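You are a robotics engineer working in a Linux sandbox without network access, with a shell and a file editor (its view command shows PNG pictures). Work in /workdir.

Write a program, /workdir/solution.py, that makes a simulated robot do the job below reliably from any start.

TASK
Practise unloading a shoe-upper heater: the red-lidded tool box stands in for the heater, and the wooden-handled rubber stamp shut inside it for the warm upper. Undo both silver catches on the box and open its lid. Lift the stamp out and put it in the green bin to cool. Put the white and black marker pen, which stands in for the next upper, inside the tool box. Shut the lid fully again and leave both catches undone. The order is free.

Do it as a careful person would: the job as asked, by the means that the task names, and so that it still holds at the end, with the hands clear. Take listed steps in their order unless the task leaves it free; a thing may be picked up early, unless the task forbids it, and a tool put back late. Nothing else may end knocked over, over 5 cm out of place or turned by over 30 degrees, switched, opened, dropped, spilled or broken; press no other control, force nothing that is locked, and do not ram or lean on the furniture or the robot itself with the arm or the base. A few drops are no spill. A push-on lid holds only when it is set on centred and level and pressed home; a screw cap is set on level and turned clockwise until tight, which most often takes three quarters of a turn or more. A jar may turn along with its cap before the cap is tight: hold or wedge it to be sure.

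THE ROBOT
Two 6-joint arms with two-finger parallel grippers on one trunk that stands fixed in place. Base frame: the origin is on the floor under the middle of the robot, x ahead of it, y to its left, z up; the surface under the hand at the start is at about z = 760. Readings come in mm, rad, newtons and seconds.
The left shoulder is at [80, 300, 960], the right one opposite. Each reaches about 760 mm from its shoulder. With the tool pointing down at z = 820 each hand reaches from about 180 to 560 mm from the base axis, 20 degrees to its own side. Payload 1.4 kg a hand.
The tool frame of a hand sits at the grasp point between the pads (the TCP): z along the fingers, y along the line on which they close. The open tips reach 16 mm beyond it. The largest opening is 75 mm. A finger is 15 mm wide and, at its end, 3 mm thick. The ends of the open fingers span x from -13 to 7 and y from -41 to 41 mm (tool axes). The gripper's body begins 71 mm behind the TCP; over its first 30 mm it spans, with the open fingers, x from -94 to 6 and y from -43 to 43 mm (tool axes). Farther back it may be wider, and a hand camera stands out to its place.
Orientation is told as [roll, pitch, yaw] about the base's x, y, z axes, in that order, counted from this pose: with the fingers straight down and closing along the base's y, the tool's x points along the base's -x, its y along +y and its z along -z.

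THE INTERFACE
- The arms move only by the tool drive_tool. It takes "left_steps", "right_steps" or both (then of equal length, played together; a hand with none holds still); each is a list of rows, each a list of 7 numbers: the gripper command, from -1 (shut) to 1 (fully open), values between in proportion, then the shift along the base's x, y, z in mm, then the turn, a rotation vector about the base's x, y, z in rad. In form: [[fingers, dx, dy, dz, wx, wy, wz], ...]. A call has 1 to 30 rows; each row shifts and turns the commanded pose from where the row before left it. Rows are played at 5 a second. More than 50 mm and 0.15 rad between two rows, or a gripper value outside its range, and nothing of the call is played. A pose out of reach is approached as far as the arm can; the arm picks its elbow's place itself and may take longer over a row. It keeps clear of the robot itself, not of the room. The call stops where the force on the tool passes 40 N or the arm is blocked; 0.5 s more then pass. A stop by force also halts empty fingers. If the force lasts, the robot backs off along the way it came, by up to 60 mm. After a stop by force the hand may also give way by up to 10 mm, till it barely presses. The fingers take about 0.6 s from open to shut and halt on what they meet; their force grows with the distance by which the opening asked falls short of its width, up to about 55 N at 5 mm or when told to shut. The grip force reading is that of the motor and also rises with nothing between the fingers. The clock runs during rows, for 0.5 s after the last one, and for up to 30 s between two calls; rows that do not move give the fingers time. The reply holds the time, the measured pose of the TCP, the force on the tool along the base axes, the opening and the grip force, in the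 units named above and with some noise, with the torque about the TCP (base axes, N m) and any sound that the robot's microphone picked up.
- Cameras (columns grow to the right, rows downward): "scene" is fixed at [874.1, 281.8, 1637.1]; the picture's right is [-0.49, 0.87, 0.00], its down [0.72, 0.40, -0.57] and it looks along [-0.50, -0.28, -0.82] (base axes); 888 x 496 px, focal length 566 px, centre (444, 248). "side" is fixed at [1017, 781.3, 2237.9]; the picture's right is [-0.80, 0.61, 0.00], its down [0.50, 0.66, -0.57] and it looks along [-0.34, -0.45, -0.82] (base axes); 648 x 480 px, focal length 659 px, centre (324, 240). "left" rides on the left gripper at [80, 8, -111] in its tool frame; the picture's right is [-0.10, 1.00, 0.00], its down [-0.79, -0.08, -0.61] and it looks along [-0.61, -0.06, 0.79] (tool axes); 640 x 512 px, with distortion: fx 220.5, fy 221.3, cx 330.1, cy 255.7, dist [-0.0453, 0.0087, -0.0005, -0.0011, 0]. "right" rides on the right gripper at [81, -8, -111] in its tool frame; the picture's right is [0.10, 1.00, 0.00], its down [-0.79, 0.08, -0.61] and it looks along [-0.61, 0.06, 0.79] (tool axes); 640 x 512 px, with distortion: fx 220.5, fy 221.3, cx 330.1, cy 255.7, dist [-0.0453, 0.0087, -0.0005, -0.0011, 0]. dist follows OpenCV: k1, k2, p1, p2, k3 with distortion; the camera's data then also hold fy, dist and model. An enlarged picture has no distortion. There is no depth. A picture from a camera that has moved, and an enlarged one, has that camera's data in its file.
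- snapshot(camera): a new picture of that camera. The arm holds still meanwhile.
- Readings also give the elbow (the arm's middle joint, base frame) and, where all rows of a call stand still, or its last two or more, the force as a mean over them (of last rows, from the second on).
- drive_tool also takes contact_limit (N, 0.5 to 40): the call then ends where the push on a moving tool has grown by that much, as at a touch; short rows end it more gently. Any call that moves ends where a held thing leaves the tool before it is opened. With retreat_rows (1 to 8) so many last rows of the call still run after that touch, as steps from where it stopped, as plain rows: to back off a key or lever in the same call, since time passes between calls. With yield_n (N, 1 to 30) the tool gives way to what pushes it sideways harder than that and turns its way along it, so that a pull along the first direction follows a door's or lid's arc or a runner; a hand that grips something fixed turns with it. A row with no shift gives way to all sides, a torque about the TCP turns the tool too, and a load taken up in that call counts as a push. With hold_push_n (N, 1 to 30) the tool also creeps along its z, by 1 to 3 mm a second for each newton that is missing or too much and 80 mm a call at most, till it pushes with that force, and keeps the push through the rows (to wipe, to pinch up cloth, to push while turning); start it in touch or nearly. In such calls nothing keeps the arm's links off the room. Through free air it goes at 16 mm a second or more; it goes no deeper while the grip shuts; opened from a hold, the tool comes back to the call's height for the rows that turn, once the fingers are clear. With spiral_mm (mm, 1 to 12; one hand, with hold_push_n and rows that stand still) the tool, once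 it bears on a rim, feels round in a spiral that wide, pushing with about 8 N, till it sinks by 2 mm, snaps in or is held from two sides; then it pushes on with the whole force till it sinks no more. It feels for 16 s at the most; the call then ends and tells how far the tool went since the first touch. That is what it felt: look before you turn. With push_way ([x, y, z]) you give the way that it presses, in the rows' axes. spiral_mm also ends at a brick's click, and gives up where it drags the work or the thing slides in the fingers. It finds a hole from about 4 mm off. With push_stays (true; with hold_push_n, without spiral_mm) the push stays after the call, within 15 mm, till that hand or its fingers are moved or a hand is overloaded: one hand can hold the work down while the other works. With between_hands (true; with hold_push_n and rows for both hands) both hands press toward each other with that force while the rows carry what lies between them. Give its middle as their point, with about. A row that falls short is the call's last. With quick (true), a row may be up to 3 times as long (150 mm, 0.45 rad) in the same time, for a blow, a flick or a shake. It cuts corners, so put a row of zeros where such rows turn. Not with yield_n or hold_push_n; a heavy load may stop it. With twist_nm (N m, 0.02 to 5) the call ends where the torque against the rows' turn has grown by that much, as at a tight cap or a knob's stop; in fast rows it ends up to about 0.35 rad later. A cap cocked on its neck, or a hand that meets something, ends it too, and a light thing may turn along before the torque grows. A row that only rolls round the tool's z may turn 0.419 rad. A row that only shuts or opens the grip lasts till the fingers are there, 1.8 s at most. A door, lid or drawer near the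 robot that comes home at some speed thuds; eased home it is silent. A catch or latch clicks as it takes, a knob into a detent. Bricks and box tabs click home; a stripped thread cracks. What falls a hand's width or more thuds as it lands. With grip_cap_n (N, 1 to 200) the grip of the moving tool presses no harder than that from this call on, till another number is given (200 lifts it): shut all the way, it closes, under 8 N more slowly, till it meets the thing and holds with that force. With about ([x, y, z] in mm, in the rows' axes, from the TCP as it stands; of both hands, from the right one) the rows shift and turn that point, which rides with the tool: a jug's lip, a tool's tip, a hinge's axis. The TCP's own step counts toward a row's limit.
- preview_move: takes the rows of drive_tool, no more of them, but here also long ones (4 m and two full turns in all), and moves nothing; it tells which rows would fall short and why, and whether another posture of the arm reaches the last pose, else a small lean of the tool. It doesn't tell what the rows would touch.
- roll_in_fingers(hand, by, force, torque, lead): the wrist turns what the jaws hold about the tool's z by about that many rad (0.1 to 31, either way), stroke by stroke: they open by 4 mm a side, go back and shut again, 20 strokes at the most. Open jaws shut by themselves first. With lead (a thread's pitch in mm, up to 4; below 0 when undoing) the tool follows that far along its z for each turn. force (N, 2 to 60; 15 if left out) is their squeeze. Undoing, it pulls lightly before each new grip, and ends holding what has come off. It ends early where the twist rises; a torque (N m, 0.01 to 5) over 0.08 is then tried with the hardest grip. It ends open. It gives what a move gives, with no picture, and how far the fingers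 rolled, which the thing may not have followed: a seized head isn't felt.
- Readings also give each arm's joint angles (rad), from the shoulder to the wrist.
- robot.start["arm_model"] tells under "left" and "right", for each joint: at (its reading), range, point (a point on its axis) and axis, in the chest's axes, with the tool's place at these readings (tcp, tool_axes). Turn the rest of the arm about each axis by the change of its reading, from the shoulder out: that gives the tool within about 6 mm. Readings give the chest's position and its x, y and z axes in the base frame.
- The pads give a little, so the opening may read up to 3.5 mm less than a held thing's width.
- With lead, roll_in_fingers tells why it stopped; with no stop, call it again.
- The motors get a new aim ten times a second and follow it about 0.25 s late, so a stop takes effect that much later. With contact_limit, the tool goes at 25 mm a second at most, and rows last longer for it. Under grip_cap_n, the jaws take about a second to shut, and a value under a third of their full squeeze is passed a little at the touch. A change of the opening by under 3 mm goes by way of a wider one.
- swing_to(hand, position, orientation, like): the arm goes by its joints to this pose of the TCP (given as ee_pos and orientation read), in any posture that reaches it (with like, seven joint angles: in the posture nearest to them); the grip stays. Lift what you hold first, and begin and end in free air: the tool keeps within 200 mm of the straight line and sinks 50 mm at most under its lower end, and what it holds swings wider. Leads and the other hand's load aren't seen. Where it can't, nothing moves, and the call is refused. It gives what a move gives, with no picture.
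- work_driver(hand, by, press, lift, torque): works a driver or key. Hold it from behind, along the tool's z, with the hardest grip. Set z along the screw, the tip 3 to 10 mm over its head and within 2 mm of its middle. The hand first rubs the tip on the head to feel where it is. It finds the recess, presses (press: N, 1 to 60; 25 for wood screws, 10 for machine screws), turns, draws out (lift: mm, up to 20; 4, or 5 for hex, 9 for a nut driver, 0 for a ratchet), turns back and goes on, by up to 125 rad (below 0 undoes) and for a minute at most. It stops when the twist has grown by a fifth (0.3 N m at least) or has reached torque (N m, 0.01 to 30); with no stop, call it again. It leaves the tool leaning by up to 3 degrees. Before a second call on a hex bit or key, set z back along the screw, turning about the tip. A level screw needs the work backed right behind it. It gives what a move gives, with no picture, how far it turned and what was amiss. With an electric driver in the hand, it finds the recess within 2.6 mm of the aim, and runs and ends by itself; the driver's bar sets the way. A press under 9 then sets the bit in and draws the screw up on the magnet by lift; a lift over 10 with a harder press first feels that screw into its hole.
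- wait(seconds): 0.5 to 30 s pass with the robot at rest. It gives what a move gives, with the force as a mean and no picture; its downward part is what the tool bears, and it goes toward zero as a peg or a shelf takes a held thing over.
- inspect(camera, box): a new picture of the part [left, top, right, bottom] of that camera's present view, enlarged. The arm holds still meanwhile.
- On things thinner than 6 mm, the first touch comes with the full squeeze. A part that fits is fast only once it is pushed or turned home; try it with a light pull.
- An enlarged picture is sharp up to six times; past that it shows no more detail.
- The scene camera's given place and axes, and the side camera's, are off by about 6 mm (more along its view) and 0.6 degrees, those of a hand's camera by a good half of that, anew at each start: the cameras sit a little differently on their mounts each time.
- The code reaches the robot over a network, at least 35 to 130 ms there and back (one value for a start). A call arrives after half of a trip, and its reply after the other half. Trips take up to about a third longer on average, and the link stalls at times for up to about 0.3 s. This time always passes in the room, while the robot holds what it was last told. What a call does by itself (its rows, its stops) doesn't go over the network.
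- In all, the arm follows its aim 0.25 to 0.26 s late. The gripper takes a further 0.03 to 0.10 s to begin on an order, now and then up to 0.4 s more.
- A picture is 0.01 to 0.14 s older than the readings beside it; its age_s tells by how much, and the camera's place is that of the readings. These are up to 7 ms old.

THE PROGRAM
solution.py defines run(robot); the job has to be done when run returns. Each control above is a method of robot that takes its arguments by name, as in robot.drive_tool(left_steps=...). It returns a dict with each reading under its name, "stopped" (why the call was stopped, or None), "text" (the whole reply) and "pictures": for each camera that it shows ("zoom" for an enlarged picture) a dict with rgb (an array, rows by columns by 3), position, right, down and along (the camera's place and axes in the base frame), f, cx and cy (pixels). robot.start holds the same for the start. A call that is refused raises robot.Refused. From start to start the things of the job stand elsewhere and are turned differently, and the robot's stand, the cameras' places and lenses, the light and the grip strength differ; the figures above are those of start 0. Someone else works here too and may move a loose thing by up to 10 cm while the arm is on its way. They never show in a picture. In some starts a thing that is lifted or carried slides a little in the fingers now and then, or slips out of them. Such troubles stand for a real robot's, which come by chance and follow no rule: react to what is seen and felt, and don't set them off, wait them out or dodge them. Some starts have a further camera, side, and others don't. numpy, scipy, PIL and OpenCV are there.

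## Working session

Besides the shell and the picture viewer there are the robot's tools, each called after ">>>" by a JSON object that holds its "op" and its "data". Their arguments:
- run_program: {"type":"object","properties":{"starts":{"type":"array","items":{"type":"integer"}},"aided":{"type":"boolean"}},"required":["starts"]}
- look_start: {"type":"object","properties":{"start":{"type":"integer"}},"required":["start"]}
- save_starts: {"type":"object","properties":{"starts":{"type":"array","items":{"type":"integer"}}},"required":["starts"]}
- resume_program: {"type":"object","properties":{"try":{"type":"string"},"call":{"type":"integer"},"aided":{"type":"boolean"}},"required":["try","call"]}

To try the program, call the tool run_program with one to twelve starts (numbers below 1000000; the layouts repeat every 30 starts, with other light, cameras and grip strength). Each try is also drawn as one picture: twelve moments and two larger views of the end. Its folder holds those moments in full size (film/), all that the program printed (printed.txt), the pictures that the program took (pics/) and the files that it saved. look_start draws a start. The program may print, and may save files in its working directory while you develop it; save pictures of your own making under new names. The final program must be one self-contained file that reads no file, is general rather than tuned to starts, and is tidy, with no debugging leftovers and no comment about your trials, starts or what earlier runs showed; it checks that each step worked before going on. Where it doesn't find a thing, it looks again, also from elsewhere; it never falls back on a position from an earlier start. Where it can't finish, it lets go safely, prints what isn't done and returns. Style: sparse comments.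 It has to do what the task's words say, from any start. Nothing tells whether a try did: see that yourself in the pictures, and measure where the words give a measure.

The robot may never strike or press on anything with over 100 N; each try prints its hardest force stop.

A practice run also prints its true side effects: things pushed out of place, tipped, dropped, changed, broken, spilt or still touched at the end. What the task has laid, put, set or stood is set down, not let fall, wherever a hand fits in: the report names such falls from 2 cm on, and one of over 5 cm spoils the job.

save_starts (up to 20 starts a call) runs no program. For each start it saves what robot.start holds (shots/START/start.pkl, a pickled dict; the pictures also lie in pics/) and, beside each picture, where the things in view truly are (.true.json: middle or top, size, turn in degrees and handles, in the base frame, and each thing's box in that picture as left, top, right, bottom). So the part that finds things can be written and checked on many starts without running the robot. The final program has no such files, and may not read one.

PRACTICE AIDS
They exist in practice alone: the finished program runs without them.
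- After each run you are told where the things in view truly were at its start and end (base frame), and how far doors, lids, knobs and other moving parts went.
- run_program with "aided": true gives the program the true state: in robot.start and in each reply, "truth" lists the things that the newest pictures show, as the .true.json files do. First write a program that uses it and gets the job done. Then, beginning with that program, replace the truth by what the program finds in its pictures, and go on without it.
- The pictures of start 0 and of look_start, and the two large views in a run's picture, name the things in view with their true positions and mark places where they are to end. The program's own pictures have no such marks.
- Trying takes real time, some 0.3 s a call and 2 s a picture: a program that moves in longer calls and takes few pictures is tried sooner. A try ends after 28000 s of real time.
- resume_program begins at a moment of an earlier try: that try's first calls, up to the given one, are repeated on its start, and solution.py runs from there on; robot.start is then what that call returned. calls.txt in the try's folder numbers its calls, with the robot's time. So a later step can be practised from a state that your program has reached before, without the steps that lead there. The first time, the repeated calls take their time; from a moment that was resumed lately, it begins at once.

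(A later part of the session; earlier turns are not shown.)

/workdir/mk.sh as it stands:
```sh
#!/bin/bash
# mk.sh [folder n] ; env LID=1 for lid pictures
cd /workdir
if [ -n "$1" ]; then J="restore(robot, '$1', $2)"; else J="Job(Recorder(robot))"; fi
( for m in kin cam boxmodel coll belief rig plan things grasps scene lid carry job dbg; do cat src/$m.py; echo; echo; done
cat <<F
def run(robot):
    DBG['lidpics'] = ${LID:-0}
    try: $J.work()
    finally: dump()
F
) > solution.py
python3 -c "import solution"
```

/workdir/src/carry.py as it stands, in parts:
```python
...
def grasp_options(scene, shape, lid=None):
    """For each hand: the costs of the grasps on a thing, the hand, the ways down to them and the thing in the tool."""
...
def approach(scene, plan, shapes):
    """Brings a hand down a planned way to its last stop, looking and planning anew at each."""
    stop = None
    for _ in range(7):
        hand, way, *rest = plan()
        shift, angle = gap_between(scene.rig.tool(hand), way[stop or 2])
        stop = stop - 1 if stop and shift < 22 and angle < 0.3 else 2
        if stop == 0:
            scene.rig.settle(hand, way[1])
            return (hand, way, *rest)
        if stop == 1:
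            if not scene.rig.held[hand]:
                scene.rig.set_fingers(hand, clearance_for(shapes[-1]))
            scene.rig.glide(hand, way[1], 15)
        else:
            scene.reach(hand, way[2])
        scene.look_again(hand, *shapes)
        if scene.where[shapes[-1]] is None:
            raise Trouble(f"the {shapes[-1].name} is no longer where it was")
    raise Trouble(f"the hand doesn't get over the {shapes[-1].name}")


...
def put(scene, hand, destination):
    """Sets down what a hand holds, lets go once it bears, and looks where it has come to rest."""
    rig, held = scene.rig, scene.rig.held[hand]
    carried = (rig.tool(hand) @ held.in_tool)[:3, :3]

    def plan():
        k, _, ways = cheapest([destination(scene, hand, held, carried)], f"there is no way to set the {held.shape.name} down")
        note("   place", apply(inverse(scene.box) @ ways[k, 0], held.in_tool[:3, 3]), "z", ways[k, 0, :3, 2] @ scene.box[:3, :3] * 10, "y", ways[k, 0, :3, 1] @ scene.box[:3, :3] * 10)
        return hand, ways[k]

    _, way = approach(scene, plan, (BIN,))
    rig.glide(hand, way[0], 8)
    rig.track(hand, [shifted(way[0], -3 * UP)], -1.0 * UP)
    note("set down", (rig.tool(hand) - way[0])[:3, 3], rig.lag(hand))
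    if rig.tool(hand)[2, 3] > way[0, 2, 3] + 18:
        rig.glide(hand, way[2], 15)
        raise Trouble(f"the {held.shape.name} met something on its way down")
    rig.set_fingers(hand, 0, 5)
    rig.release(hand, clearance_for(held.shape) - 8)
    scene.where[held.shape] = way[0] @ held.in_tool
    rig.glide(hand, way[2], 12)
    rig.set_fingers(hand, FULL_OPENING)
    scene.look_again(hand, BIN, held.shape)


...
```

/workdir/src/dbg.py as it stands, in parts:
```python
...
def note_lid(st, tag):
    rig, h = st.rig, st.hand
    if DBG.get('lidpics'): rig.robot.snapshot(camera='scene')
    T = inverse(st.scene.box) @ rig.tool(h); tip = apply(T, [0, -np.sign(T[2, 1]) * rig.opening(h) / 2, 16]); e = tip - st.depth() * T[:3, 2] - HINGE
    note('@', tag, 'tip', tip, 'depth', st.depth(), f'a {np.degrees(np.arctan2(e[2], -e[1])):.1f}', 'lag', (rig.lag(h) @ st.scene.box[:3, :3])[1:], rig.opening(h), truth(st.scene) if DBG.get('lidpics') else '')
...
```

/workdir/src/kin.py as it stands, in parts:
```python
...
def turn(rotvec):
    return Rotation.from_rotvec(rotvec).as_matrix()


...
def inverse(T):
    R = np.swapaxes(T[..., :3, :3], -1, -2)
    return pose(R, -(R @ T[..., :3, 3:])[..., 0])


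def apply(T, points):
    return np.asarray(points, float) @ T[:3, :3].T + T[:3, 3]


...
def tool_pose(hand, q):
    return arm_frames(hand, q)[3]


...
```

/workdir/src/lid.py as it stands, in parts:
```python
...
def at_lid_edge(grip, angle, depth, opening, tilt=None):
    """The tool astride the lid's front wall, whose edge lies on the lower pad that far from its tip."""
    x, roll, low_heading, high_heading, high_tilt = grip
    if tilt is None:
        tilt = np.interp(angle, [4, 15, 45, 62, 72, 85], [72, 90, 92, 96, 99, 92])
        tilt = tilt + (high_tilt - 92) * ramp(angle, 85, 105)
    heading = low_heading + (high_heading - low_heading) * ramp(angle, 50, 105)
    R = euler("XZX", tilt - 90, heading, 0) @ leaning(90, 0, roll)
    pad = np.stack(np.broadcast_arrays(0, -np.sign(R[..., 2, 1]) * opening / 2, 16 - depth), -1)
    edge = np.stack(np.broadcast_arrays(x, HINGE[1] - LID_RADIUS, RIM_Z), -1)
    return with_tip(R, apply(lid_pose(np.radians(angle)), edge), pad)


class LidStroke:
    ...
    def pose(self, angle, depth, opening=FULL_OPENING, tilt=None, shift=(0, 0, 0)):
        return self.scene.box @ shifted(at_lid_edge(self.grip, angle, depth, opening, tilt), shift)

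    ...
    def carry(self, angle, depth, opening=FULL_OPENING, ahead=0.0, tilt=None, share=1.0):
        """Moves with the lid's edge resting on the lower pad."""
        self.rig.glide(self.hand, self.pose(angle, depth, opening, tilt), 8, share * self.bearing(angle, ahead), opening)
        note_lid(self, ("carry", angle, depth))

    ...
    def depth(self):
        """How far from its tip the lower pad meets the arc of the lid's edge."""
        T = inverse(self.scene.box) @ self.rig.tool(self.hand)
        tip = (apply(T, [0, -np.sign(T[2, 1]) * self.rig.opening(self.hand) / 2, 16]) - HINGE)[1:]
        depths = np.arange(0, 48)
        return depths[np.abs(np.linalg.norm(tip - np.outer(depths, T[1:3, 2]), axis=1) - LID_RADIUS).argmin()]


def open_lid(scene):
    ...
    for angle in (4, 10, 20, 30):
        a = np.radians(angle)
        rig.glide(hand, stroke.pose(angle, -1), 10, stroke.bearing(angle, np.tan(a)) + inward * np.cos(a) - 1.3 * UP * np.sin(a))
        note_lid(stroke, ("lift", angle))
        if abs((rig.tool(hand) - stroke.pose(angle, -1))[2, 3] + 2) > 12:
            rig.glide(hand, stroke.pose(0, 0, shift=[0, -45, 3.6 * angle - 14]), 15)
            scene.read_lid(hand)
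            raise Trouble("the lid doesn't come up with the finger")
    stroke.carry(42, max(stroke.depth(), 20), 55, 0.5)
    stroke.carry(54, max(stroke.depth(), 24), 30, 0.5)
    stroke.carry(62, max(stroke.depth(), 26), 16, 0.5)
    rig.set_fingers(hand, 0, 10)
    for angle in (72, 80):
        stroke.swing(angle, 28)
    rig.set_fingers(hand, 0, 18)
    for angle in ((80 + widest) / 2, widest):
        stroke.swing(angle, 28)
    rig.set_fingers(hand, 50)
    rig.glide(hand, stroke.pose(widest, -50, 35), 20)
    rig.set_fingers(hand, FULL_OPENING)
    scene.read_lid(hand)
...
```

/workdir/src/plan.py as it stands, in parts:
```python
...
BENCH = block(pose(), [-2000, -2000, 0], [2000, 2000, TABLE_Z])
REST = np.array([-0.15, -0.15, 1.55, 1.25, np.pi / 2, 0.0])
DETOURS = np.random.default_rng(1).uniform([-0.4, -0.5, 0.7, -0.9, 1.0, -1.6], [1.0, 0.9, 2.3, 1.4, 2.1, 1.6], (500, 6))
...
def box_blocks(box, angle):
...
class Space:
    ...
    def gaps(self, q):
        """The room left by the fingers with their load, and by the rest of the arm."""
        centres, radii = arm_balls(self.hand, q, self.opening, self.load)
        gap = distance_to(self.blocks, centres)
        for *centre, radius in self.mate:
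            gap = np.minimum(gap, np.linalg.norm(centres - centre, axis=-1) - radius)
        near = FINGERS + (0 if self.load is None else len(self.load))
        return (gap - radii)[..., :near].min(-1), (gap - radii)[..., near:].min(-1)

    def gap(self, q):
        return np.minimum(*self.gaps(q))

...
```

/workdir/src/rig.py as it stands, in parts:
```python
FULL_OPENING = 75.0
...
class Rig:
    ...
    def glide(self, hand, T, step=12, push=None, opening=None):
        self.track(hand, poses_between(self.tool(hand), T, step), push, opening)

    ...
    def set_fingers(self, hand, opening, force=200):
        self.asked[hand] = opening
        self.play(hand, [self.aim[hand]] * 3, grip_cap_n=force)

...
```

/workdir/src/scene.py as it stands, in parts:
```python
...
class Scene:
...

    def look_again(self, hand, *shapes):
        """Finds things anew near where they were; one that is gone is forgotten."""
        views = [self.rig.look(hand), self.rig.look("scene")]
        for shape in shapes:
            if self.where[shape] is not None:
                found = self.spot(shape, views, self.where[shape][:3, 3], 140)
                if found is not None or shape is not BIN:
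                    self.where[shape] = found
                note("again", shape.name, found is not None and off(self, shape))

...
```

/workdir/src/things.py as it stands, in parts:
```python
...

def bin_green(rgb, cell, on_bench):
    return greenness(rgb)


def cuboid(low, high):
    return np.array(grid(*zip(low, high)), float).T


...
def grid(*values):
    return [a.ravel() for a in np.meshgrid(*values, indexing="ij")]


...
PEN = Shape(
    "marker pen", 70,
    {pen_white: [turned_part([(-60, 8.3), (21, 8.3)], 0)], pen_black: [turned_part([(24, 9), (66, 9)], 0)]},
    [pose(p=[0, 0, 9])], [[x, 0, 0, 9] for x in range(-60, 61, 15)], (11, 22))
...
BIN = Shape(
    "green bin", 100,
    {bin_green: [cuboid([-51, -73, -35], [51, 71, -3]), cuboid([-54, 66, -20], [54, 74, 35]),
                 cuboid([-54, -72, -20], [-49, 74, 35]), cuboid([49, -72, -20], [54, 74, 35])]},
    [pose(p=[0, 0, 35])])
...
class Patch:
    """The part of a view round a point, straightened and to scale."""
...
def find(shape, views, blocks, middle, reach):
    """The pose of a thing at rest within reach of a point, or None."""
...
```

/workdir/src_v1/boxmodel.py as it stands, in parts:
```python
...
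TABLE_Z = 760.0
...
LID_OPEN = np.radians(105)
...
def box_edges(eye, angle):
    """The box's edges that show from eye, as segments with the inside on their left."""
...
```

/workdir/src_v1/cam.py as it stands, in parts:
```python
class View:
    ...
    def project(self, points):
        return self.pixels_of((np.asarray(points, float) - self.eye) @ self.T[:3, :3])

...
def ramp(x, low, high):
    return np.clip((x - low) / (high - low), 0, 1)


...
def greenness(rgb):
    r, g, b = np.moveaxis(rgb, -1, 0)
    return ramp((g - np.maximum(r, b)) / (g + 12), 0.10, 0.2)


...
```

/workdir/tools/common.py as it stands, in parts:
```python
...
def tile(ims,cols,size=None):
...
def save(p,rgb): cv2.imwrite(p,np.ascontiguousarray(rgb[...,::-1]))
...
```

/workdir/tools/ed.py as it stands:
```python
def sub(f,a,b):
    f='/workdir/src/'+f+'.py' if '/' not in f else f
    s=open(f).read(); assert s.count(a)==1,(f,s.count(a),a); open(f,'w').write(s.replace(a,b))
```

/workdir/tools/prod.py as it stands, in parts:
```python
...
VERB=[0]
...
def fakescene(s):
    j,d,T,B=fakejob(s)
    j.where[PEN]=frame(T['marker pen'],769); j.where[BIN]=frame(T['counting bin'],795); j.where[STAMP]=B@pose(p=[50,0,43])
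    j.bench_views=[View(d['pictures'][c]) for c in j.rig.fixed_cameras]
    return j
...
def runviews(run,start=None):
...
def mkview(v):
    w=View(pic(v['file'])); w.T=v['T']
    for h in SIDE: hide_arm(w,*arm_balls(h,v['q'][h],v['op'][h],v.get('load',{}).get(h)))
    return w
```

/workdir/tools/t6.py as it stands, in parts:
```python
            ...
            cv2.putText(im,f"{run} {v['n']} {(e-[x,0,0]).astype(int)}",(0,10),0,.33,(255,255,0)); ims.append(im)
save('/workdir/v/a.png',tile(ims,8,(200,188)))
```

>>> {"op": "resume_program", "data": {"try": "017_start0", "call": 12, "aided": true}}

```text
start 0: the program crashed; ended at 21 s after 0 calls; force stops 0; side effects: none; picture: runs/018_start0/film.png
truly, at the start (base frame, mm): left tool box catch middle [574.0, 220.0, 880.0], turned to 0.1 degrees (shut 0.0, open 80.0); right tool box catch middle [416.0, 62.0, 880.0], turned to 0.1 degrees (shut 0.0, open 80.0); tool box lid middle [575.0, 62.0, 927.0], turned to -0.0 degrees (shut 0.0, open 105.0); rubber stamp middle [541.0, 25.0, 803.0], turned -135.0 degrees; counting bin middle [359.0, -173.0, 795.0], turned -143.0 degrees; marker pen middle [551.0, -180.0, 769.0], turned -131.0 degrees; tool box middle [575.0, 62.0, 821.0], turned -135.0 degrees; ink pad middle [438.0, -368.0, 768.0], turned -135.0 degrees; battery fan speed dial middle [582.0, -469.0, 807.0], turned to 0.0 degrees (shut 0.0, open 120.0); paper packing slip middle [161.0, -210.0, 760.0], its own corners [[173.0, -120.0, 761.0], [72.0, -228.0, 760.0], [148.0, -300.0, 760.0], [249.0, -192.0, 761.0]], 100% lying open; battery fan middle [576.0, -539.0, 959.0], turned 175.0 degrees; battery fan vanes middle [579.0, -497.0, 1025.0], turned to 0.0 degrees (shut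 0.0, open 180.0); reject bin middle [732.0, -414.0, 805.0], turned -135.0 degrees; rusty small nut middle [728.0, -438.0, 769.0], turned -90.0 degrees; small washer middle [778.0, -273.0, 765.0], turned -106.0 degrees; small washer middle [788.0, -302.0, 765.0], turned -113.0 degrees
truly, at the end (base frame, mm): left tool box catch middle [574.0, 220.0, 880.0], turned to 0.1 degrees (shut 0.0, open 80.0); right tool box catch middle [416.0, 62.0, 880.0], turned to 0.1 degrees (shut 0.0, open 80.0); tool box lid middle [575.0, 62.0, 927.0], turned to -0.0 degrees (shut 0.0, open 105.0); counting bin middle [359.0, -173.0, 795.0], turned -143.0 degrees; marker pen middle [551.0, -180.0, 769.0], turned -131.0 degrees; tool box middle [575.0, 62.0, 821.0], turned -135.0 degrees; battery fan vanes middle [579.0, -497.0, 1025.0], turned to 0.0 degrees (shut 0.0, open 180.0); ink pad middle [438.0, -368.0, 768.0], turned -135.0 degrees; battery fan middle [576.0, -539.0, 959.0], turned 175.0 degrees; battery fan speed dial middle [582.0, -469.0, 807.0], turned to 0.0 degrees (shut 0.0, open 120.0); paper packing slip middle [161.0, -210.0, 760.0], its own corners [[173.0, -120.0, 761.0], [72.0, -228.0, 760.0], [148.0, -300.0, 760.0], [249.0, -192.0, 761.0]], 100% lying open
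truly, parts that move: left tool box catch turns from 0 (shut) to 80 (open) degrees: 0.1 at the start, 0.1 to 0.1 on the way, 0.1 at the end; right tool box catch turns from 0 (shut) to 80 (open) degrees: 0.1 at the start, 0.1 to 0.1 on the way, 0.1 at the end; tool box lid turns from 0 (shut) to 105 (open) degrees: -0 at the start, -0 to -0 on the way, -0 at the end; battery fan speed dial turns from 0 (shut) to 120 (open) degrees: 0 at the start, 0 to 0 on the way, 0 at the end; battery fan vanes turns from 0 (shut) to 180 (open) degrees: 0 at the start, 0 to 0 on the way, 0 at the end
Traceback (most recent call last):
  File "solution.py", line 1790, in run
    try: Job(Recorder(robot)).work()
         ~~~~~~~~~~~~~~~~~~~~~~~~~^^
  File "solution.py", line 1711, in work
    if self.step():
       ~~~~~~~~~^^
  File "solution.py", line 1676, in step
    scene.survey()
    ~~~~~~~~~~~~^^
  File "solution.py", line 1160, in survey
    rig.look(camera, pictures[camera])
                     ~~~~~~~~^^^^^^^^
KeyError: 'left'
```

```bash
cd /workdir; cat > nn <<'E'
#!/bin/bash
# nn RUN [from] [to]
d=$(ls -d /workdir/runs/$(printf %03d $1)_*); grep -Ev "fit n=|settle [0-3]|match 0\.[0-3]|cheapest" $d/notes.txt | awk -v a=${2:-0} -v b=${3:-9999} '$1>=a && $1<=b' | sed -E 's/ +/ /g; s/\[ /[/g; s/ \]/]/g; s/\.([] ,])/\1/g; s/np\.int64//' | cut -c1-170
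E
chmod +x nn; ./nn 18
```

```text
0 == checkpoint
```

```bash
cd /workdir; sed -n 10,14p runs/017_start0/calls.txt | cut -c1-100; LID=1 ./mk.sh 017_start0 12
```

```text
10 20.9 s snapshot
11 21.1 s snapshot
12 21.3 s snapshot
13 27.1 s drive_tool
14 27.1 s snapshot
```

>>> {"op": "resume_program", "data": {"try": "017_start0", "call": 12, "aided": true}}

```text
start 0: the program ran to its end; ended at 232 s after 156 calls; force stops 0; side effects: none; picture: runs/019_start0/film.png
truly, at the start (base frame, mm): left tool box catch middle [574.0, 220.0, 880.0], turned to 0.1 degrees (shut 0.0, open 80.0); right tool box catch middle [416.0, 62.0, 880.0], turned to 0.1 degrees (shut 0.0, open 80.0); tool box lid middle [575.0, 62.0, 927.0], turned to -0.0 degrees (shut 0.0, open 105.0); rubber stamp middle [541.0, 25.0, 803.0], turned -135.0 degrees; counting bin middle [359.0, -173.0, 795.0], turned -143.0 degrees; marker pen middle [551.0, -180.0, 769.0], turned -131.0 degrees; tool box middle [575.0, 62.0, 821.0], turned -135.0 degrees; ink pad middle [438.0, -368.0, 768.0], turned -135.0 degrees; battery fan speed dial middle [582.0, -469.0, 807.0], turned to 0.0 degrees (shut 0.0, open 120.0); paper packing slip middle [161.0, -210.0, 760.0], its own corners [[173.0, -120.0, 761.0], [72.0, -228.0, 760.0], [148.0, -300.0, 760.0], [249.0, -192.0, 761.0]], 100% lying open; battery fan middle [576.0, -539.0, 959.0], turned 175.0 degrees; battery fan vanes middle [579.0, -497.0, 1025.0], turned to 0.0 degrees (shut 0.0, open 180.0); reject bin middle [732.0, -414.0, 805.0], turned -135.0 degrees; rusty small nut middle [728.0, -438.0, 769.0], turned -90.0 degrees; small washer middle [778.0, -273.0, 765.0], turned -106.0 degrees; small washer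 middle [788.0, -302.0, 765.0], turned -113.0 degrees
truly, at the end (base frame, mm): left tool box catch middle [550.0, 242.0, 854.0], turned to 80.0 degrees (shut 0.0, open 80.0); right tool box catch middle [390.0, 85.0, 854.0], turned to 80.0 degrees (shut 0.0, open 80.0); tool box lid middle [681.0, -52.0, 978.0], turned to 105.0 degrees (shut 0.0, open 105.0); rubber stamp middle [341.0, -168.0, 803.0], turned -166.0 degrees; counting bin middle [359.0, -173.0, 795.0], turned -143.0 degrees; marker pen middle [551.0, -180.0, 769.0], turned -131.0 degrees; tool box middle [557.0, 74.0, 821.0], turned -136.0 degrees; battery fan vanes middle [579.0, -497.0, 1025.0], turned to 0.0 degrees (shut 0.0, open 180.0); ink pad middle [438.0, -368.0, 768.0], turned -135.0 degrees; battery fan middle [576.0, -539.0, 959.0], turned 175.0 degrees; battery fan speed dial middle [582.0, -469.0, 807.0], turned to 0.0 degrees (shut 0.0, open 120.0); paper packing slip middle [161.0, -210.0, 760.0], its own corners [[173.0, -120.0, 761.0], [72.0, -228.0, 760.0], [148.0, -300.0, 760.0], [249.0, -192.0, 761.0]], 100% lying open
truly, parts that move: left tool box catch turns from 0 (shut) to 80 (open) degrees: 0.1 at the start, 0 to 80 on the way, 80 at the end; right tool box catch turns from 0 (shut) to 80 (open) degrees: 0.1 at the start, -0 to 80 on the way, 80 at the end; tool box lid turns from 0 (shut) to 105 (open) degrees: -0 at the start, -0 to 105 on the way, 105 at the end; battery fan speed dial turns from 0 (shut) to 120 (open) degrees: 0 at the start, 0 to 0 on the way, 0 at the end; battery fan vanes turns from 0 (shut) to 180 (open) degrees: 0 at the start, 0 to 0 on the way, 0 at the end
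Trouble: the marker pen is no longer where it was
Trouble: the marker pen is no longer where it was
Trouble: the marker pen is no longer where it was
Trouble: the marker pen is no longer where it was
```

```bash
cd /workdir; ./nn 19
```

```text
12 == checkpoint
14 catch 112.0 3.14 box [571.5 64.1] -134.9 true [576 60] -135.0 [0.1, 0.1, -0.0]
22 snap 8 [118.1 -164.7 98.9]
28 catch 112.0 0.85 box [571.7 64.3] -134.8 true [577 60] -135.0 [0.1, 79.5, -0.0]
31 catch -112.0 3.28 box [571.7 64.5] -134.8 true [577 60] -135.0 [0.1, 79.5, -0.0]
38 settle 4 1.5
42 snap 6.5 [-108 -155.4 109.7]
48 catch -112.0 0.79 box [571.7 65.3] -134.9 true [577 60] -135.0 [76.9, 79.6, -0.0]
49 stroke left [0 -90 0 0 72]
57 settle 4 0.6
62 @ ('lift', 4) tip [-1 -104 135] depth 0 a 3.0 lag [-12.4 -43.1] 75.0 box [571.4 65.2] -134.9 true [577 60] -135.0 [77.1, 79.7, 2.3]
64 @ ('lift', 10) tip [-0.3 -100.4 156.1] depth 0 a 8.8 lag [-3.4 -27.9] 74.9 box [571.4 65.2] -134.9 true [577 60] -135.0 [77.1, 79.8, 8.5]
66 @ ('lift', 20) tip [-0 -92.2 186.3] depth 0 a 17.4 lag [-3.2 -27] 74.9 box [571.4 65.2] -134.9 true [577 60] -135.0 [77.2, 79.8, 17.1]
68 @ ('lift', 30) tip [0.3 -76.6 216.3] depth 4 a 26.3 lag [-2.5 -29.3] 74.5 box [571.4 65.2] -134.9 true [577 60] -135.0 [77.2, 79.9, 25.7]
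70 @ ('carry', 42, 20) tip [-0.7 -30.4 262.7] depth 19 a 41.6 lag [-3.5 -14.9] 55.7 box [571.4 65.2] -134.9 true [576 60] -135.0 [77.6, 80.0, 41.3]
72 @ ('carry', 54, 24) tip [-0.8 7.6 290.4] depth 29 a 52.3 lag [-1.1 -11.6] 30.1 box [571.4 65.2] -134.9 true [575 61] -135.0 [77.8, 80.0, 51.5]
74 @ ('carry', 62, (29)) tip [0.5 36.6 316.5] depth 13 a 66.7 lag [-2 1] 16.1 box [571.4 65.2] -134.9 true [560 71] -135.0 [77.9, 80.0, 62.6]
77 @ ('swing', 72, 28) tip [0.6 67 330.7] depth 0 a 79.3 lag [-3.3 4.3] 7.8 box [571.4 65.2] -134.9 true [559.4 73.3] -136.0 [78.2, 80.0, 71.8]
79 @ ('swing', 80, 28) tip [1.5 94.6 332.2] depth 2 a 86.3 lag [-3.8 4.8] 8.4 box [571.4 65.2] -134.9 true [559.4 73.3] -136.0 [78.3, 80.0, 79.2]
82 @ ('swing', 90.5, 28) tip [1.3 132.5 326.8] depth 46 a 84.7 lag [-2.7 -1] 9.3 box [571.4 65.2] -134.9 true [559.4 73.3] -136.0 [78.4, 80.0, 89.6]
84 @ ('swing', 101, 28) tip [0.9 168.6 317.2] depth 47 a 94.8 lag [-2.4 -6] 9.2 box [571.4 65.2] -134.9 true [559.4 73.3] -136.0 [78.5, 80.0, 99.9]
90 read_lid [0.0, 0.99] [15, 15, 0.06] box [553.9 75.8] -135.4 true [559.4 73.3] -136.0 [80.0, 80.0, 105.0]
93 stamp [519.3 39.8 803] match 0.90 share 0.92 [2908, 1737, 1923]
93 stamp [49.9 1.2 43] up 1.0 err [-4.7 2.8 0] yaw -1
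93 == checkpoint
93 grasp left 1540 [-3 -5.2 23.2] z [1.1 2.4 -9.7] y [-1.1 9.7 2.2]
96 green bin [355.6 -166.7 795] match 0.87 share 0.24 [1503]
96 again green bin [311.5 33 35] up 1.0 err [-3.4 6.3 0] yaw -1
96 stamp [518.1 42.1 803] match 0.91 share 0.94 [2889, 1296, 2328]
96 again stamp [49.1 -1.3 43] up 1.0 err [-5.9 5.1 0] yaw 2
96 grasp left 1540 [-3 -5.2 23.2] z [1.1 2.4 -9.7] y [-1.1 9.7 2.2]
100 green bin [354.6 -167.1 795] match 0.87 share 0.18 [1048]
100 again green bin [312.5 32.6 35] up 1.0 err [-4.4 5.9 0] yaw 0
100 stamp [517.6 42.6 803] match 0.87 share 0.89 [2641, 1713, 2066]
100 again stamp [49.1 -2 43] up 1.0 err [-6.4 5.6 0] yaw 2
100 grasp left 1540 [-3 -5.2 23.2] z [1.1 2.4 -9.7] y [-1.1 9.7 2.2]
105 settle 4 1.7
106 down [0.6 -1.6 0.8]
107 gripped 29.3 [-2.7 -0.4 -4.1]
108 == checkpoint
108 place [312.5 32.6 43] z [2.1 1.5 -9.7] y [3.9 8.9 2.2]
112 green bin [340.6 -179.1 795] match 0.86 share 0.60 [4153]
112 again green bin [330.8 31.3 35] up 1.0 err [-18.4 -6.1 0] yaw 0
112 place [329.2 19.4 43] z [2.1 1.5 -9.7] y [3.9 8.9 2.2]
115 green bin [341 -178.2 795] match 0.88 share 0.64 [5512]
115 again green bin [329.9 30.9 35] up 1.0 err [-18 -5.2 0] yaw 1
115 place [328.4 19 43] z [2.1 1.5 -9.7] y [3.9 8.9 2.2]
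120 set down [0.5 1.9 -3.3] [3.8 -2.8 11.1]
126 green bin [350.5 -171.1 795] match 0.79 share 0.76 [4487]
126 again green bin [318.1 32.5 35] up 1.0 err [-8.5 1.9 0] yaw 0
126 stamp [335.2 -167.7 803] match 0.92 share 0.89 [3372, 1862, 2684]
126 again stamp [326.6 19.4 43] up 1.0 err [-5.8 0.3 0] yaw 2
126 == checkpoint
126 grasp right 15187 [-14.1 0 29] z [-7.6 -0.8 -6.4] y [1.8 -9.8 -0.9]
130 green bin [351.4 -170.2 795] match 0.90 share 0.85 [4959]
130 again green bin [316.8 32.5 35] up 1.0 err [-7.6 2.8 0] yaw 2
130 marker pen [544.2 -182.4 769] match 0.56 share 0.58 [592]
130 again marker pen [188.2 176.6 9] up 1.0 err [-6.8 -2.4 0] yaw -1
130 grasp right 15172 [-14.1 0 27.6] z [-7.7 -0.4 -6.4] y [0.5 -10 0]
134 green bin [349.1 -169.7 795] match 0.88 share 0.49 [3203]
134 again green bin [318 30.5 35] up 1.0 err [-9.9 3.3 0] yaw 1
134 again marker pen False
134 TROUBLE the marker pen is no longer where it was
134 == checkpoint
138 marker pen [547.4 -175.8 769] match 0.59 share 0.53 [434]
138 seek marker pen [181.3 174.2 9] up 1.0 err [-3.6 4.2 0] yaw -8
138 == checkpoint
138 grasp right 15187 [-14.1 0 29] z [-7.7 -0.3 -6.4] y [1.1 -9.9 -0.9]
141 green bin [351.3 -169.6 795] match 0.90 share 0.83 [4566]
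141 again green bin [316.4 31.9 35] up 1.0 err [-7.7 3.4 0] yaw 1
141 marker pen [542.5 -182 769] match 0.54 share 0.57 [530]
141 again marker pen [189.1 175.2 9] up 1.0 err [-8.5 -2 0] yaw -2
141 grasp right 15172 [-14.1 0 27.6] z [-7.7 -0.3 -6.4] y [0.4 -10 0]
145 green bin [347.7 -169 795] match 0.88 share 0.49 [3308]
145 again green bin [318.5 28.9 35] up 1.0 err [-11.3 4 0] yaw 2
145 marker pen [430.1 -96.2 769] match 0.50 share 0.15 [97]
145 again marker pen False
145 TROUBLE the marker pen is no longer where it was
145 == checkpoint
149 marker pen [547.5 -176 769] match 0.58 share 0.52 [430]
149 seek marker pen [181.3 174.2 9] up 1.0 err [-3.5 4 0] yaw -9
149 == checkpoint
149 grasp right 15187 [-14.1 0 29] z [-7.7 -0.2 -6.4] y [0.9 -9.9 -0.9]
152 green bin [352.1 -168.3 795] match 0.91 share 0.84 [5045]
152 again green bin [314.8 31.3 35] up 1.0 err [-6.9 4.7 0] yaw 1
152 marker pen [545.5 -179.3 769] match 0.53 share 0.57 [531]
152 again marker pen [185 175.1 9] up 1.0 err [-5.5 0.7 0] yaw -2
152 grasp right 15186 [-14.1 0 29] z [-7.7 0.3 -6.4] y [0.4 -10 -0.9]
156 green bin [348.9 -169 795] match 0.88 share 0.49 [3257]
156 again green bin [317.6 29.6 35] up 1.0 err [-10.1 4 0] yaw 2
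156 marker pen [433.6 -94.6 773] match 0.50 share 0.09 [100]
156 again marker pen False
156 TROUBLE the marker pen is no longer where it was
156 == checkpoint
160 marker pen [547.1 -175.7 769] match 0.59 share 0.53 [447]
160 seek marker pen [181.3 173.5 9] up 1.0 err [-3.9 4.3 0] yaw -8
160 == checkpoint
160 grasp right 15187 [-14.1 0 29] z [-7.7 -0.3 -6.4] y [1.1 -9.9 -0.9]
163 green bin [351.7 -168.6 795] match 0.91 share 0.83 [5003]
163 again green bin [315.3 31.1 35] up 1.0 err [-7.3 4.4 0] yaw 2
163 marker pen [546.1 -179.4 769] match 0.55 share 0.57 [562]
163 again marker pen [184.6 175.4 9] up 1.0 err [-4.9 0.6 0] yaw -2
163 grasp right 15186 [-14.1 0 29] z [-7.7 0.3 -6.4] y [0.4 -10 -0.9]
167 green bin [348.4 -168.4 795] match 0.88 share 0.48 [3145]
167 again green bin [317.5 28.6 35] up 1.0 err [-10.6 4.6 0] yaw 2
167 marker pen [425.3 -89.1 773] match 0.50 share 0.07 [106]
167 again marker pen False
167 TROUBLE the marker pen is no longer where it was
```

```bash
cd /workdir/tools; cat > ov.py <<'E'
from prod import *
# ov.py run n,n,n [cols] [w] : views with hidden mask outline
run=sys.argv[1]; ns=eval('['+sys.argv[2]+']'); ims=[]
for v in runviews(run):
    if v['n'] in ns:
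        w=mkview(v); im=w.rgb.copy()
        cs,_=cv2.findContours(np.uint8(w.hidden),cv2.RETR_LIST,cv2.CHAIN_APPROX_NONE); cv2.drawContours(im,cs,-1,(0,200,255),1)
        a,b,k=box_edges(apply(inverse(v['box']),w.eye),v['lid'])
        for p in w.project(apply(v['box'],a)): cv2.circle(im,(int(p[0]+.5),int(p[1]+.5)),1,(255,255,0),-1)
        cv2.putText(im,f"{v['n']} {v['camera']} {v['fitted']}",(5,25),0,0.8,(255,255,0),2); ims.append(im)
cols=int(sys.argv[3]) if len(sys.argv)>3 else 3; W=int(sys.argv[4]) if len(sys.argv)>4 else 540
save('/workdir/v/a.png',tile(ims,cols,(W,int(W*.8))))
E
python3 ov.py 19 111,114,115,129,133,134
```

```text
(no output)
```

View /workdir/v/a.png

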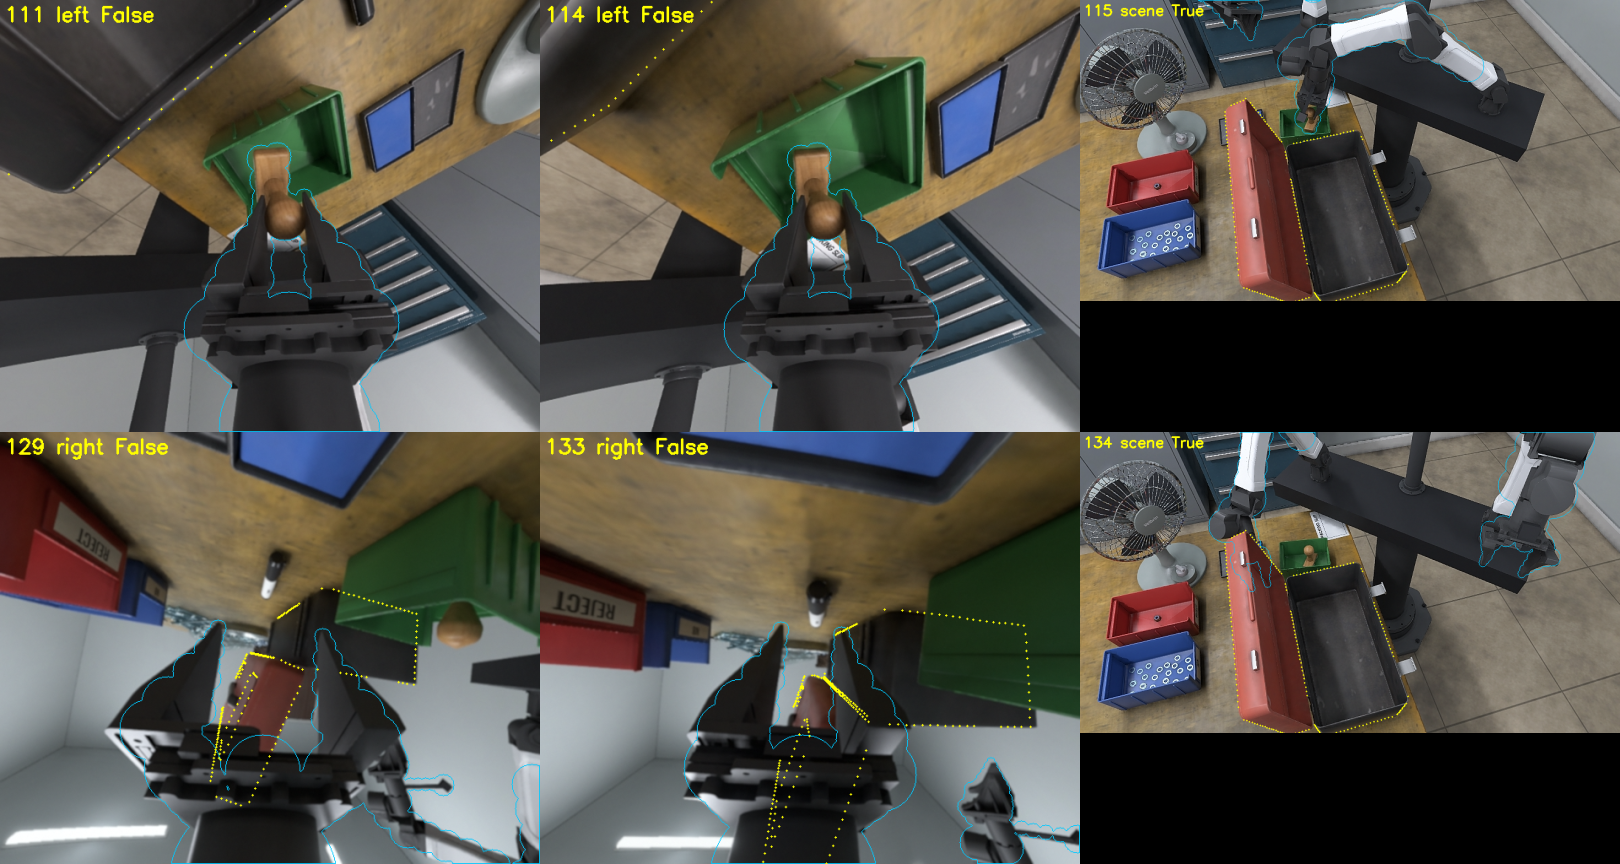

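```bash
cd /workdir/tools; grep "fit n" ../runs/019_start0/notes.txt | awk '$1>=90 && $1<=138' | cut -c1-110; cat > t7.py <<'E'
from prod import *
for v in runviews(19):
    if v['camera']=='left' and v['n']>=95:
        t={t['name']:t for t in v['call'].get('truth',[])}
        T=tool_pose('left',v['q']['left'])
        if 'rubber stamp' in t: print(v['n'],v['q']['left'],apply(inverse(T),np.array(t['rubber stamp']['centre'])+[-5,4,0]),t['rubber stamp']['centre'],T[:3,3], t['rubber stamp'].get('size'),t['counting bin']['size'] if 'counting bin' in t else '')
E
python3 t7.py
```

```text
90    fit n=13 share=0.10 surprise=0 d=[-0.5  0.4 -0.4] [-0.  0.  0. -0.]
90    fit n=11 share=0.07 surprise=0 d=[-0.8  0.1 -0.3] [-0.  0.  0. -0.]
90    fit n=26 share=0.33 surprise=1 d=[ 1.6 -0.7  0.6] [0.1 0.1 0.  0. ]
90    fit n=110 share=0.71 surprise=2 d=[-14.6   8.2  -5.6] [ 0.  -0.3 -0.5 -0. ]
90    fit n=153 share=0.94 surprise=0 d=[-1.1  0.1 -0.5] [ 0.  0.  0. -0.]
90    fit n=55 share=0.71 surprise=3 d=[-2.7  0.7  0.5] [-0.3 -0.1  0.1 -0. ]
92    fit n=105 share=0.77 surprise=1 d=[-1.2 -0.1 -0.6] [ 0.1 -0.1  0.  -0. ]
93    fit n=115 share=0.71 surprise=0 d=[-0.1  0.3 -0.1] [ 0.  0.  0. -0.]
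95    fit n=27 share=0.37 surprise=1 d=[ 1.   1.1 -0.2] [ 0.  -0.1  0.2  0. ]
96    fit n=120 share=0.75 surprise=0 d=[-0.1  0.2 -0.1] [ 0.  0.  0. -0.]
99    fit n=26 share=0.55 surprise=0 d=[ 0.3  0.1 -0.2] [ 0. -0. -0. -0.]
100    fit n=114 share=0.71 surprise=0 d=[-0.   0.2 -0.1] [ 0.  0.  0. -0.]
111    fit n=13 share=0.68 surprise=0 d=[-0.6 -0.4 -0.8] [ 0.  0. -0.  0.]
112    fit n=129 share=0.73 surprise=0 d=[ 0.   0.2 -0. ] [ 0. -0.  0. -0.]
114    fit n=0 share=0.00 surprise=0 d=[0.1 0.1 0.3] [-0.  0.  0. -0.]
115    fit n=129 share=0.73 surprise=0 d=[ 0.   0.1 -0. ] [ 0. -0.  0. -0.]
125    fit n=24 share=0.89 surprise=0 d=[-0.2 -0.3 -0.6] [ 0.  -0.1  0.   0. ]
126    fit n=135 share=0.76 surprise=0 d=[ 0.   0.1 -0. ] [ 0. -0.  0. -0.]
129    fit n=95 share=0.48 surprise=1 d=[ 0.1  0.6 -0.7] [ 0.1 -0.2  0.3 -0. ]
130    fit n=127 share=0.77 surprise=0 d=[ 0.1  0.1 -0. ] [ 0. -0.  0. -0.]
133    fit n=22 share=0.19 surprise=0 d=[ 0.1 -0.3  0.4] [ 0.2  0.   0.1 -0. ]
134    fit n=118 share=0.75 surprise=0 d=[0.1 0.  0. ] [ 0. -0.  0. -0.]
137    fit n=130 share=0.73 surprise=1 d=[ 0.3 -0.7 -0.6] [-0.1 -0.4 -0.  -0. ]
138    fit n=144 share=0.81 surprise=0 d=[ 0.1  0.1 -0. ] [ 0. -0.  0. -0.]
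95 [ 0.53  0.87  0.85  1.22  1.4  -1.72] [  9.7  -27.18 108.98] [524.0, 37.0, 803.0] [523.44  43.76 915.62] [62.0, 32.0, 78.0] [110.0, 150.0, 70.0]
99 [ 0.53  0.88  1.09  0.99  1.41 -1.72] [ 1.06 -8.5  48.14] [524.0, 37.0, 803.0] [520.92  46.43 851.55] [62.0, 32.0, 78.0] [110.0, 150.0, 70.0]
111 [ 0.99  0.92  0.76  1.27  1.4  -1.78] [-1.7  -6.74 20.34] [364.0, -145.0, 894.0] [ 363.78 -141.48  914.95] [62.0, 32.0, 78.0] [110.0, 150.0, 70.0]
114 [ 1.05  0.93  0.97  1.05  1.41 -1.72] [-1.67 -5.59 20.13] [340.0, -162.0, 834.0] [ 339.45 -157.69  854.48] [62.0, 32.0, 78.0] [110.0, 150.0, 70.0]
125 [ 1.03  0.87  0.87  1.22  1.4  -1.74] [  0.78  -6.48 111.  ] [341.0, -168.0, 803.0] [ 343.11 -143.02  911.96] [62.0, 32.0, 78.0] [110.0, 150.0, 70.0]
```

```bash
cd /workdir/tools; cat >> prod.py <<'E'
def draw(im,w,shape,T,col):
    m=np.zeros(im.shape[:2],np.uint8)
    for pieces in shape.parts.values():
        m[:]=0
        for p in pieces: cv2.fillConvexPoly(m,cv2.convexHull(np.int32(w.project(apply(T,p))+.5)),1)
        cv2.drawContours(im,cv2.findContours(m,cv2.RETR_LIST,cv2.CHAIN_APPROX_NONE)[0],-1,col,1)
E
cat > t7.py <<'E'
from prod import *
VERB[0]=2; ims=[]
for v in runviews(19):
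    if v['n'] in (111,114,125):
        w=mkview(v); T=find(BIN,[w],box_blocks(v['box'],v['lid']),np.array([354,-169,795.]),140)
        im=w.rgb.copy(); draw(im,w,BIN,T,(255,255,0)); draw(im,w,BIN,pose(turn([0,0,np.radians(-143)]),[354,-169,795]),(255,0,255)); ims.append(im)
        print(np.degrees(np.arctan2(T[1,0],T[0,0])))
        p=Patch(BIN,w,T[:3,3],box_blocks(v['box'],v['lid'])); ims.append(np.uint8(np.dstack([127+127*p.evidence[0]]*3)))
save('/workdir/v/a.png',tile(ims[::2]+ims[1::2],3,(500,400)))
E
python3 t7.py
```

```text
   green bin [ 339.6 -180.6  795. ] match 0.85 share 0.60 [3692]
-145.4659121359732
   green bin [ 339.71 -178.49  795.  ] match 0.88 share 0.66 [4796]
-144.0393524556723
   green bin [ 350.6 -171.6  795. ] match 0.78 share 0.79 [4237]
-142.2650697657339
```

View /workdir/v/a.png

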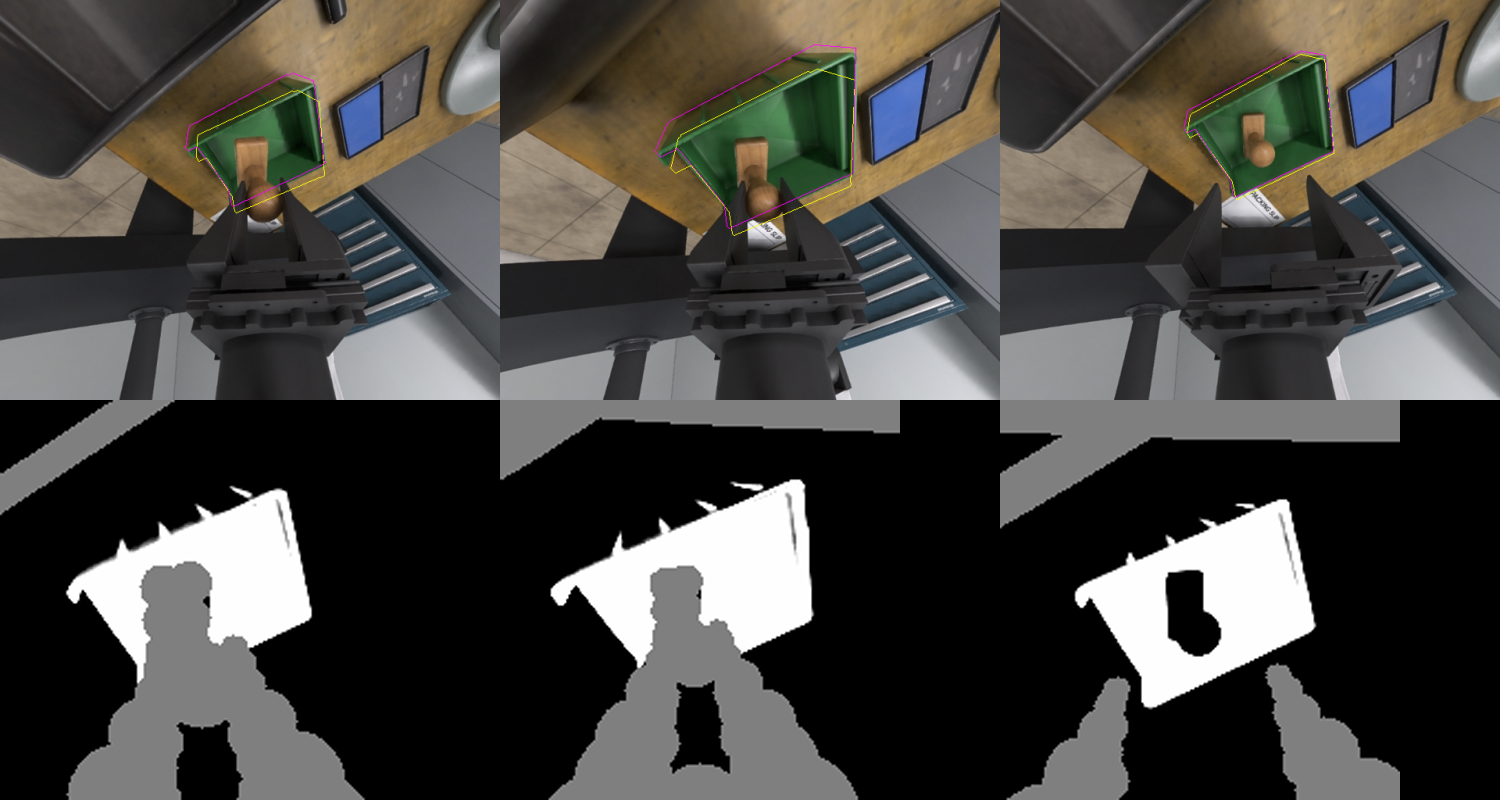

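```bash
cd /workdir/tools; python3 - <<'E'
from ed import sub
sub('things','''def bin_green(rgb, cell, on_bench):
    return greenness(rgb)''','''def bin_green(rgb, cell, on_bench):
    r, g, b = np.moveaxis(rgb, -1, 0)
    return ramp((g - r) / (g + 12), -0.03, 0.06) * ramp((g - b) / (g + 12), 0.1, 0.2)''')
sub('things','''[cuboid([-51, -73, -35], [51, 71, -3]), cuboid([-54, 66, -20], [54, 74, 35]),
                 cuboid([-54, -72, -20], [-49, 74, 35]), cuboid([49, -72, -20], [54, 74, 35])]''','''[cuboid([-48, -70, -35], [48, 68, -3]), cuboid([-54, 66, -10], [54, 74, 35]),
                 cuboid([-54, -72, -10], [-47, 74, 35]), cuboid([47, -72, -10], [54, 74, 35])]''')
sub('plan','''        return (gap - radii)[..., :near].min(-1), (gap - radii)[..., near:].min(-1)''','''        gap[..., near:] = np.minimum(gap[..., near:], centres[..., near:, 2] - TABLE_Z - LOW_CLUTTER)
        return (gap - radii)[..., :near].min(-1), (gap - radii)[..., near:].min(-1)''')
sub('plan','REST = np','LOW_CLUTTER = 16.0\nREST = np')
sub('lid','''    stroke.carry(42, max(stroke.depth(), 20), 55, 0.5)
    stroke.carry(54, max(stroke.depth(), 24), 30, 0.5)
    stroke.carry(62, max(stroke.depth(), 26), 16, 0.5)
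    rig.set_fingers(hand, 0, 10)
''','''    rig.set_fingers(hand, FULL_OPENING, 8)
    stroke.carry(42, max(stroke.depth(), 20), 60, 0.5)
    stroke.carry(54, max(stroke.depth(), 24), 45, 0.5)
    stroke.carry(62, max(stroke.depth(), 26), 32, 0.5)
    rig.glide(hand, stroke.pose(64, 28, 18), opening=18)
    note_lid(stroke, "narrow")
    rig.set_fingers(hand, 0, 8)
    note_lid(stroke, "pinch")
''')
sub('lid',"[72, 90, 92, 96, 99, 92]","[72, 90, 92, 100, 100, 92]")
sub('scene','''    def look_again(self, hand, *shapes):
        """Finds things anew near where they were; one that is gone is forgotten."""''','''    def look_again(self, hand, shapes, forget=True):
        """Finds things anew near where they were; a small one that isn't seen may be forgotten."""''')
sub('scene',"if found is not None or shape is not BIN:","if found is not None or (forget and shape is not BIN):")
sub('carry',"scene.look_again(hand, *shapes)","scene.look_again(hand, shapes, forget=stop == 2)")
sub('carry',"scene.look_again(hand, BIN, held.shape)","scene.look_again(hand, (BIN, held.shape))")
E
cat > t8.py <<'E'
from prod import *
for s in range(30):
    j=fakescene(s); out=f'{s:2d} '
    for a in (0,LID_OPEN):
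        c,h,w,I=min(grasp_options(j,PEN,a),key=lambda o:o[0].min()); k=c.argmin()
        g=[v[k%(len(c)//2)] for v in grid([-45, -22, 0, 22, 45], np.arange(-50, 51, 10), np.arange(-25, 26, 5),[0, 180], np.arange(-30, 31, 10))]
        out+=f' | {c[k]:4.1f} al {I[k,0,3]:3.0f} pitch {np.degrees(np.arcsin(-w[k,0,2,0])):3.0f} lean {g[2]:3d} skew {g[4]:3d}'
    print(out)
E
python3 t8.py
```

```text
 0  |  2.3 al -17 pitch  40 lean  -5 skew   0 |  3.1 al -34 pitch  40 lean   0 skew   0
 1  |  2.0 al -21 pitch  20 lean  -5 skew   0 | 10.3 al  42 pitch -18 lean  25 skew  30
 2  |  1.9 al  21 pitch  20 lean   5 skew  10 |  8.6 al -34 pitch  36 lean  25 skew -10
 3  |  1.0 al -22 pitch  10 lean   0 skew   0 |  2.2 al -19 pitch  30 lean   5 skew  10
 4  |  5.8 al -17 pitch  37 lean -20 skew -20 |  5.8 al -17 pitch  37 lean -20 skew -20
 5  |  1.3 al -22 pitch  10 lean   5 skew   0 |  1.3 al -22 pitch  10 lean   5 skew   0
 6  |  1.0 al  22 pitch  -0 lean   0 skew   0 |  1.0 al  22 pitch  -0 lean   0 skew   0
 7  |  1.6 al -21 pitch  20 lean   5 skew   0 |  2.6 al -17 pitch  40 lean   0 skew  10
 8  |  1.8 al -22 pitch  10 lean   0 skew -10 |  3.5 al -17 pitch  39 lean  10 skew -20
 9  |  1.0 al -22 pitch  10 lean   0 skew   0 |  1.0 al -22 pitch  10 lean   0 skew   0
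10  |  1.1 al -21 pitch  20 lean   0 skew   0 |  5.6 al -34 pitch  38 lean -15 skew -10
11  |  1.0 al -22 pitch  -0 lean   0 skew   0 |  1.5 al -19 pitch  30 lean   0 skew  10
12  |  2.2 al -17 pitch  40 lean   0 skew  10 |  2.2 al -17 pitch  40 lean   0 skew  10
13  |  1.0 al -22 pitch  -0 lean   0 skew   0 |  3.2 al -34 pitch  40 lean   0 skew -10
14  |  1.3 al -21 pitch  20 lean  -5 skew   0 |  2.5 al -17 pitch  40 lean  -5 skew  10
15  |  1.8 al -21 pitch  20 lean  -5 skew -10 |  3.0 al -17 pitch  39 lean -10 skew -10
16  |  1.2 al -22 pitch  -0 lean   0 skew   0 |  2.1 al -21 pitch  20 lean  10 skew   0
17  |  1.0 al -22 pitch  10 lean   0 skew   0 |  1.3 al -21 pitch  20 lean  -5 skew   0
18  |  1.7 al -19 pitch  30 lean  -5 skew  10 |  7.2 al   0 pitch  38 lean -15 skew  30
19  |  1.7 al -21 pitch  20 lean   5 skew  10 |  5.3 al -19 pitch  28 lean  20 skew  10
20  |  1.7 al -21 pitch  20 lean  -5 skew   0 |  2.6 al -19 pitch  30 lean   5 skew -10
21  |  1.0 al -22 pitch  10 lean   0 skew   0 |  1.4 al -19 pitch  30 lean   5 skew   0
22  |  1.3 al -22 pitch  10 lean   5 skew   0 |  2.2 al -17 pitch  40 lean   5 skew -10
23  |  1.0 al -22 pitch  -0 lean   0 skew   0 |  1.8 al  19 pitch  30 lean   5 skew  10
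24  |  1.1 al -21 pitch  20 lean   0 skew   0 |  1.9 al -17 pitch  40 lean   5 skew   0
25  |  1.2 al  22 pitch  10 lean   0 skew   0 |  1.3 al  22 pitch  10 lean   5 skew   0
26  |  1.5 al -21 pitch  20 lean   5 skew   0 |  1.3 al -22 pitch  10 lean   5 skew   0
27  |  inf al -29 pitch  44 lean -25 skew -30 |  inf al -29 pitch  44 lean -25 skew -30
28  |  2.5 al -19 pitch  30 lean  -5 skew  20 |  5.9 al  -0 pitch  19 lean -20 skew   0
29  |  1.3 al -22 pitch  10 lean   5 skew   0 |  2.8 al -34 pitch  40 lean   0 skew   0
```

```bash
cd /workdir; LID=1 ./mk.sh 017_start0 12
```

```text
(no output)
```

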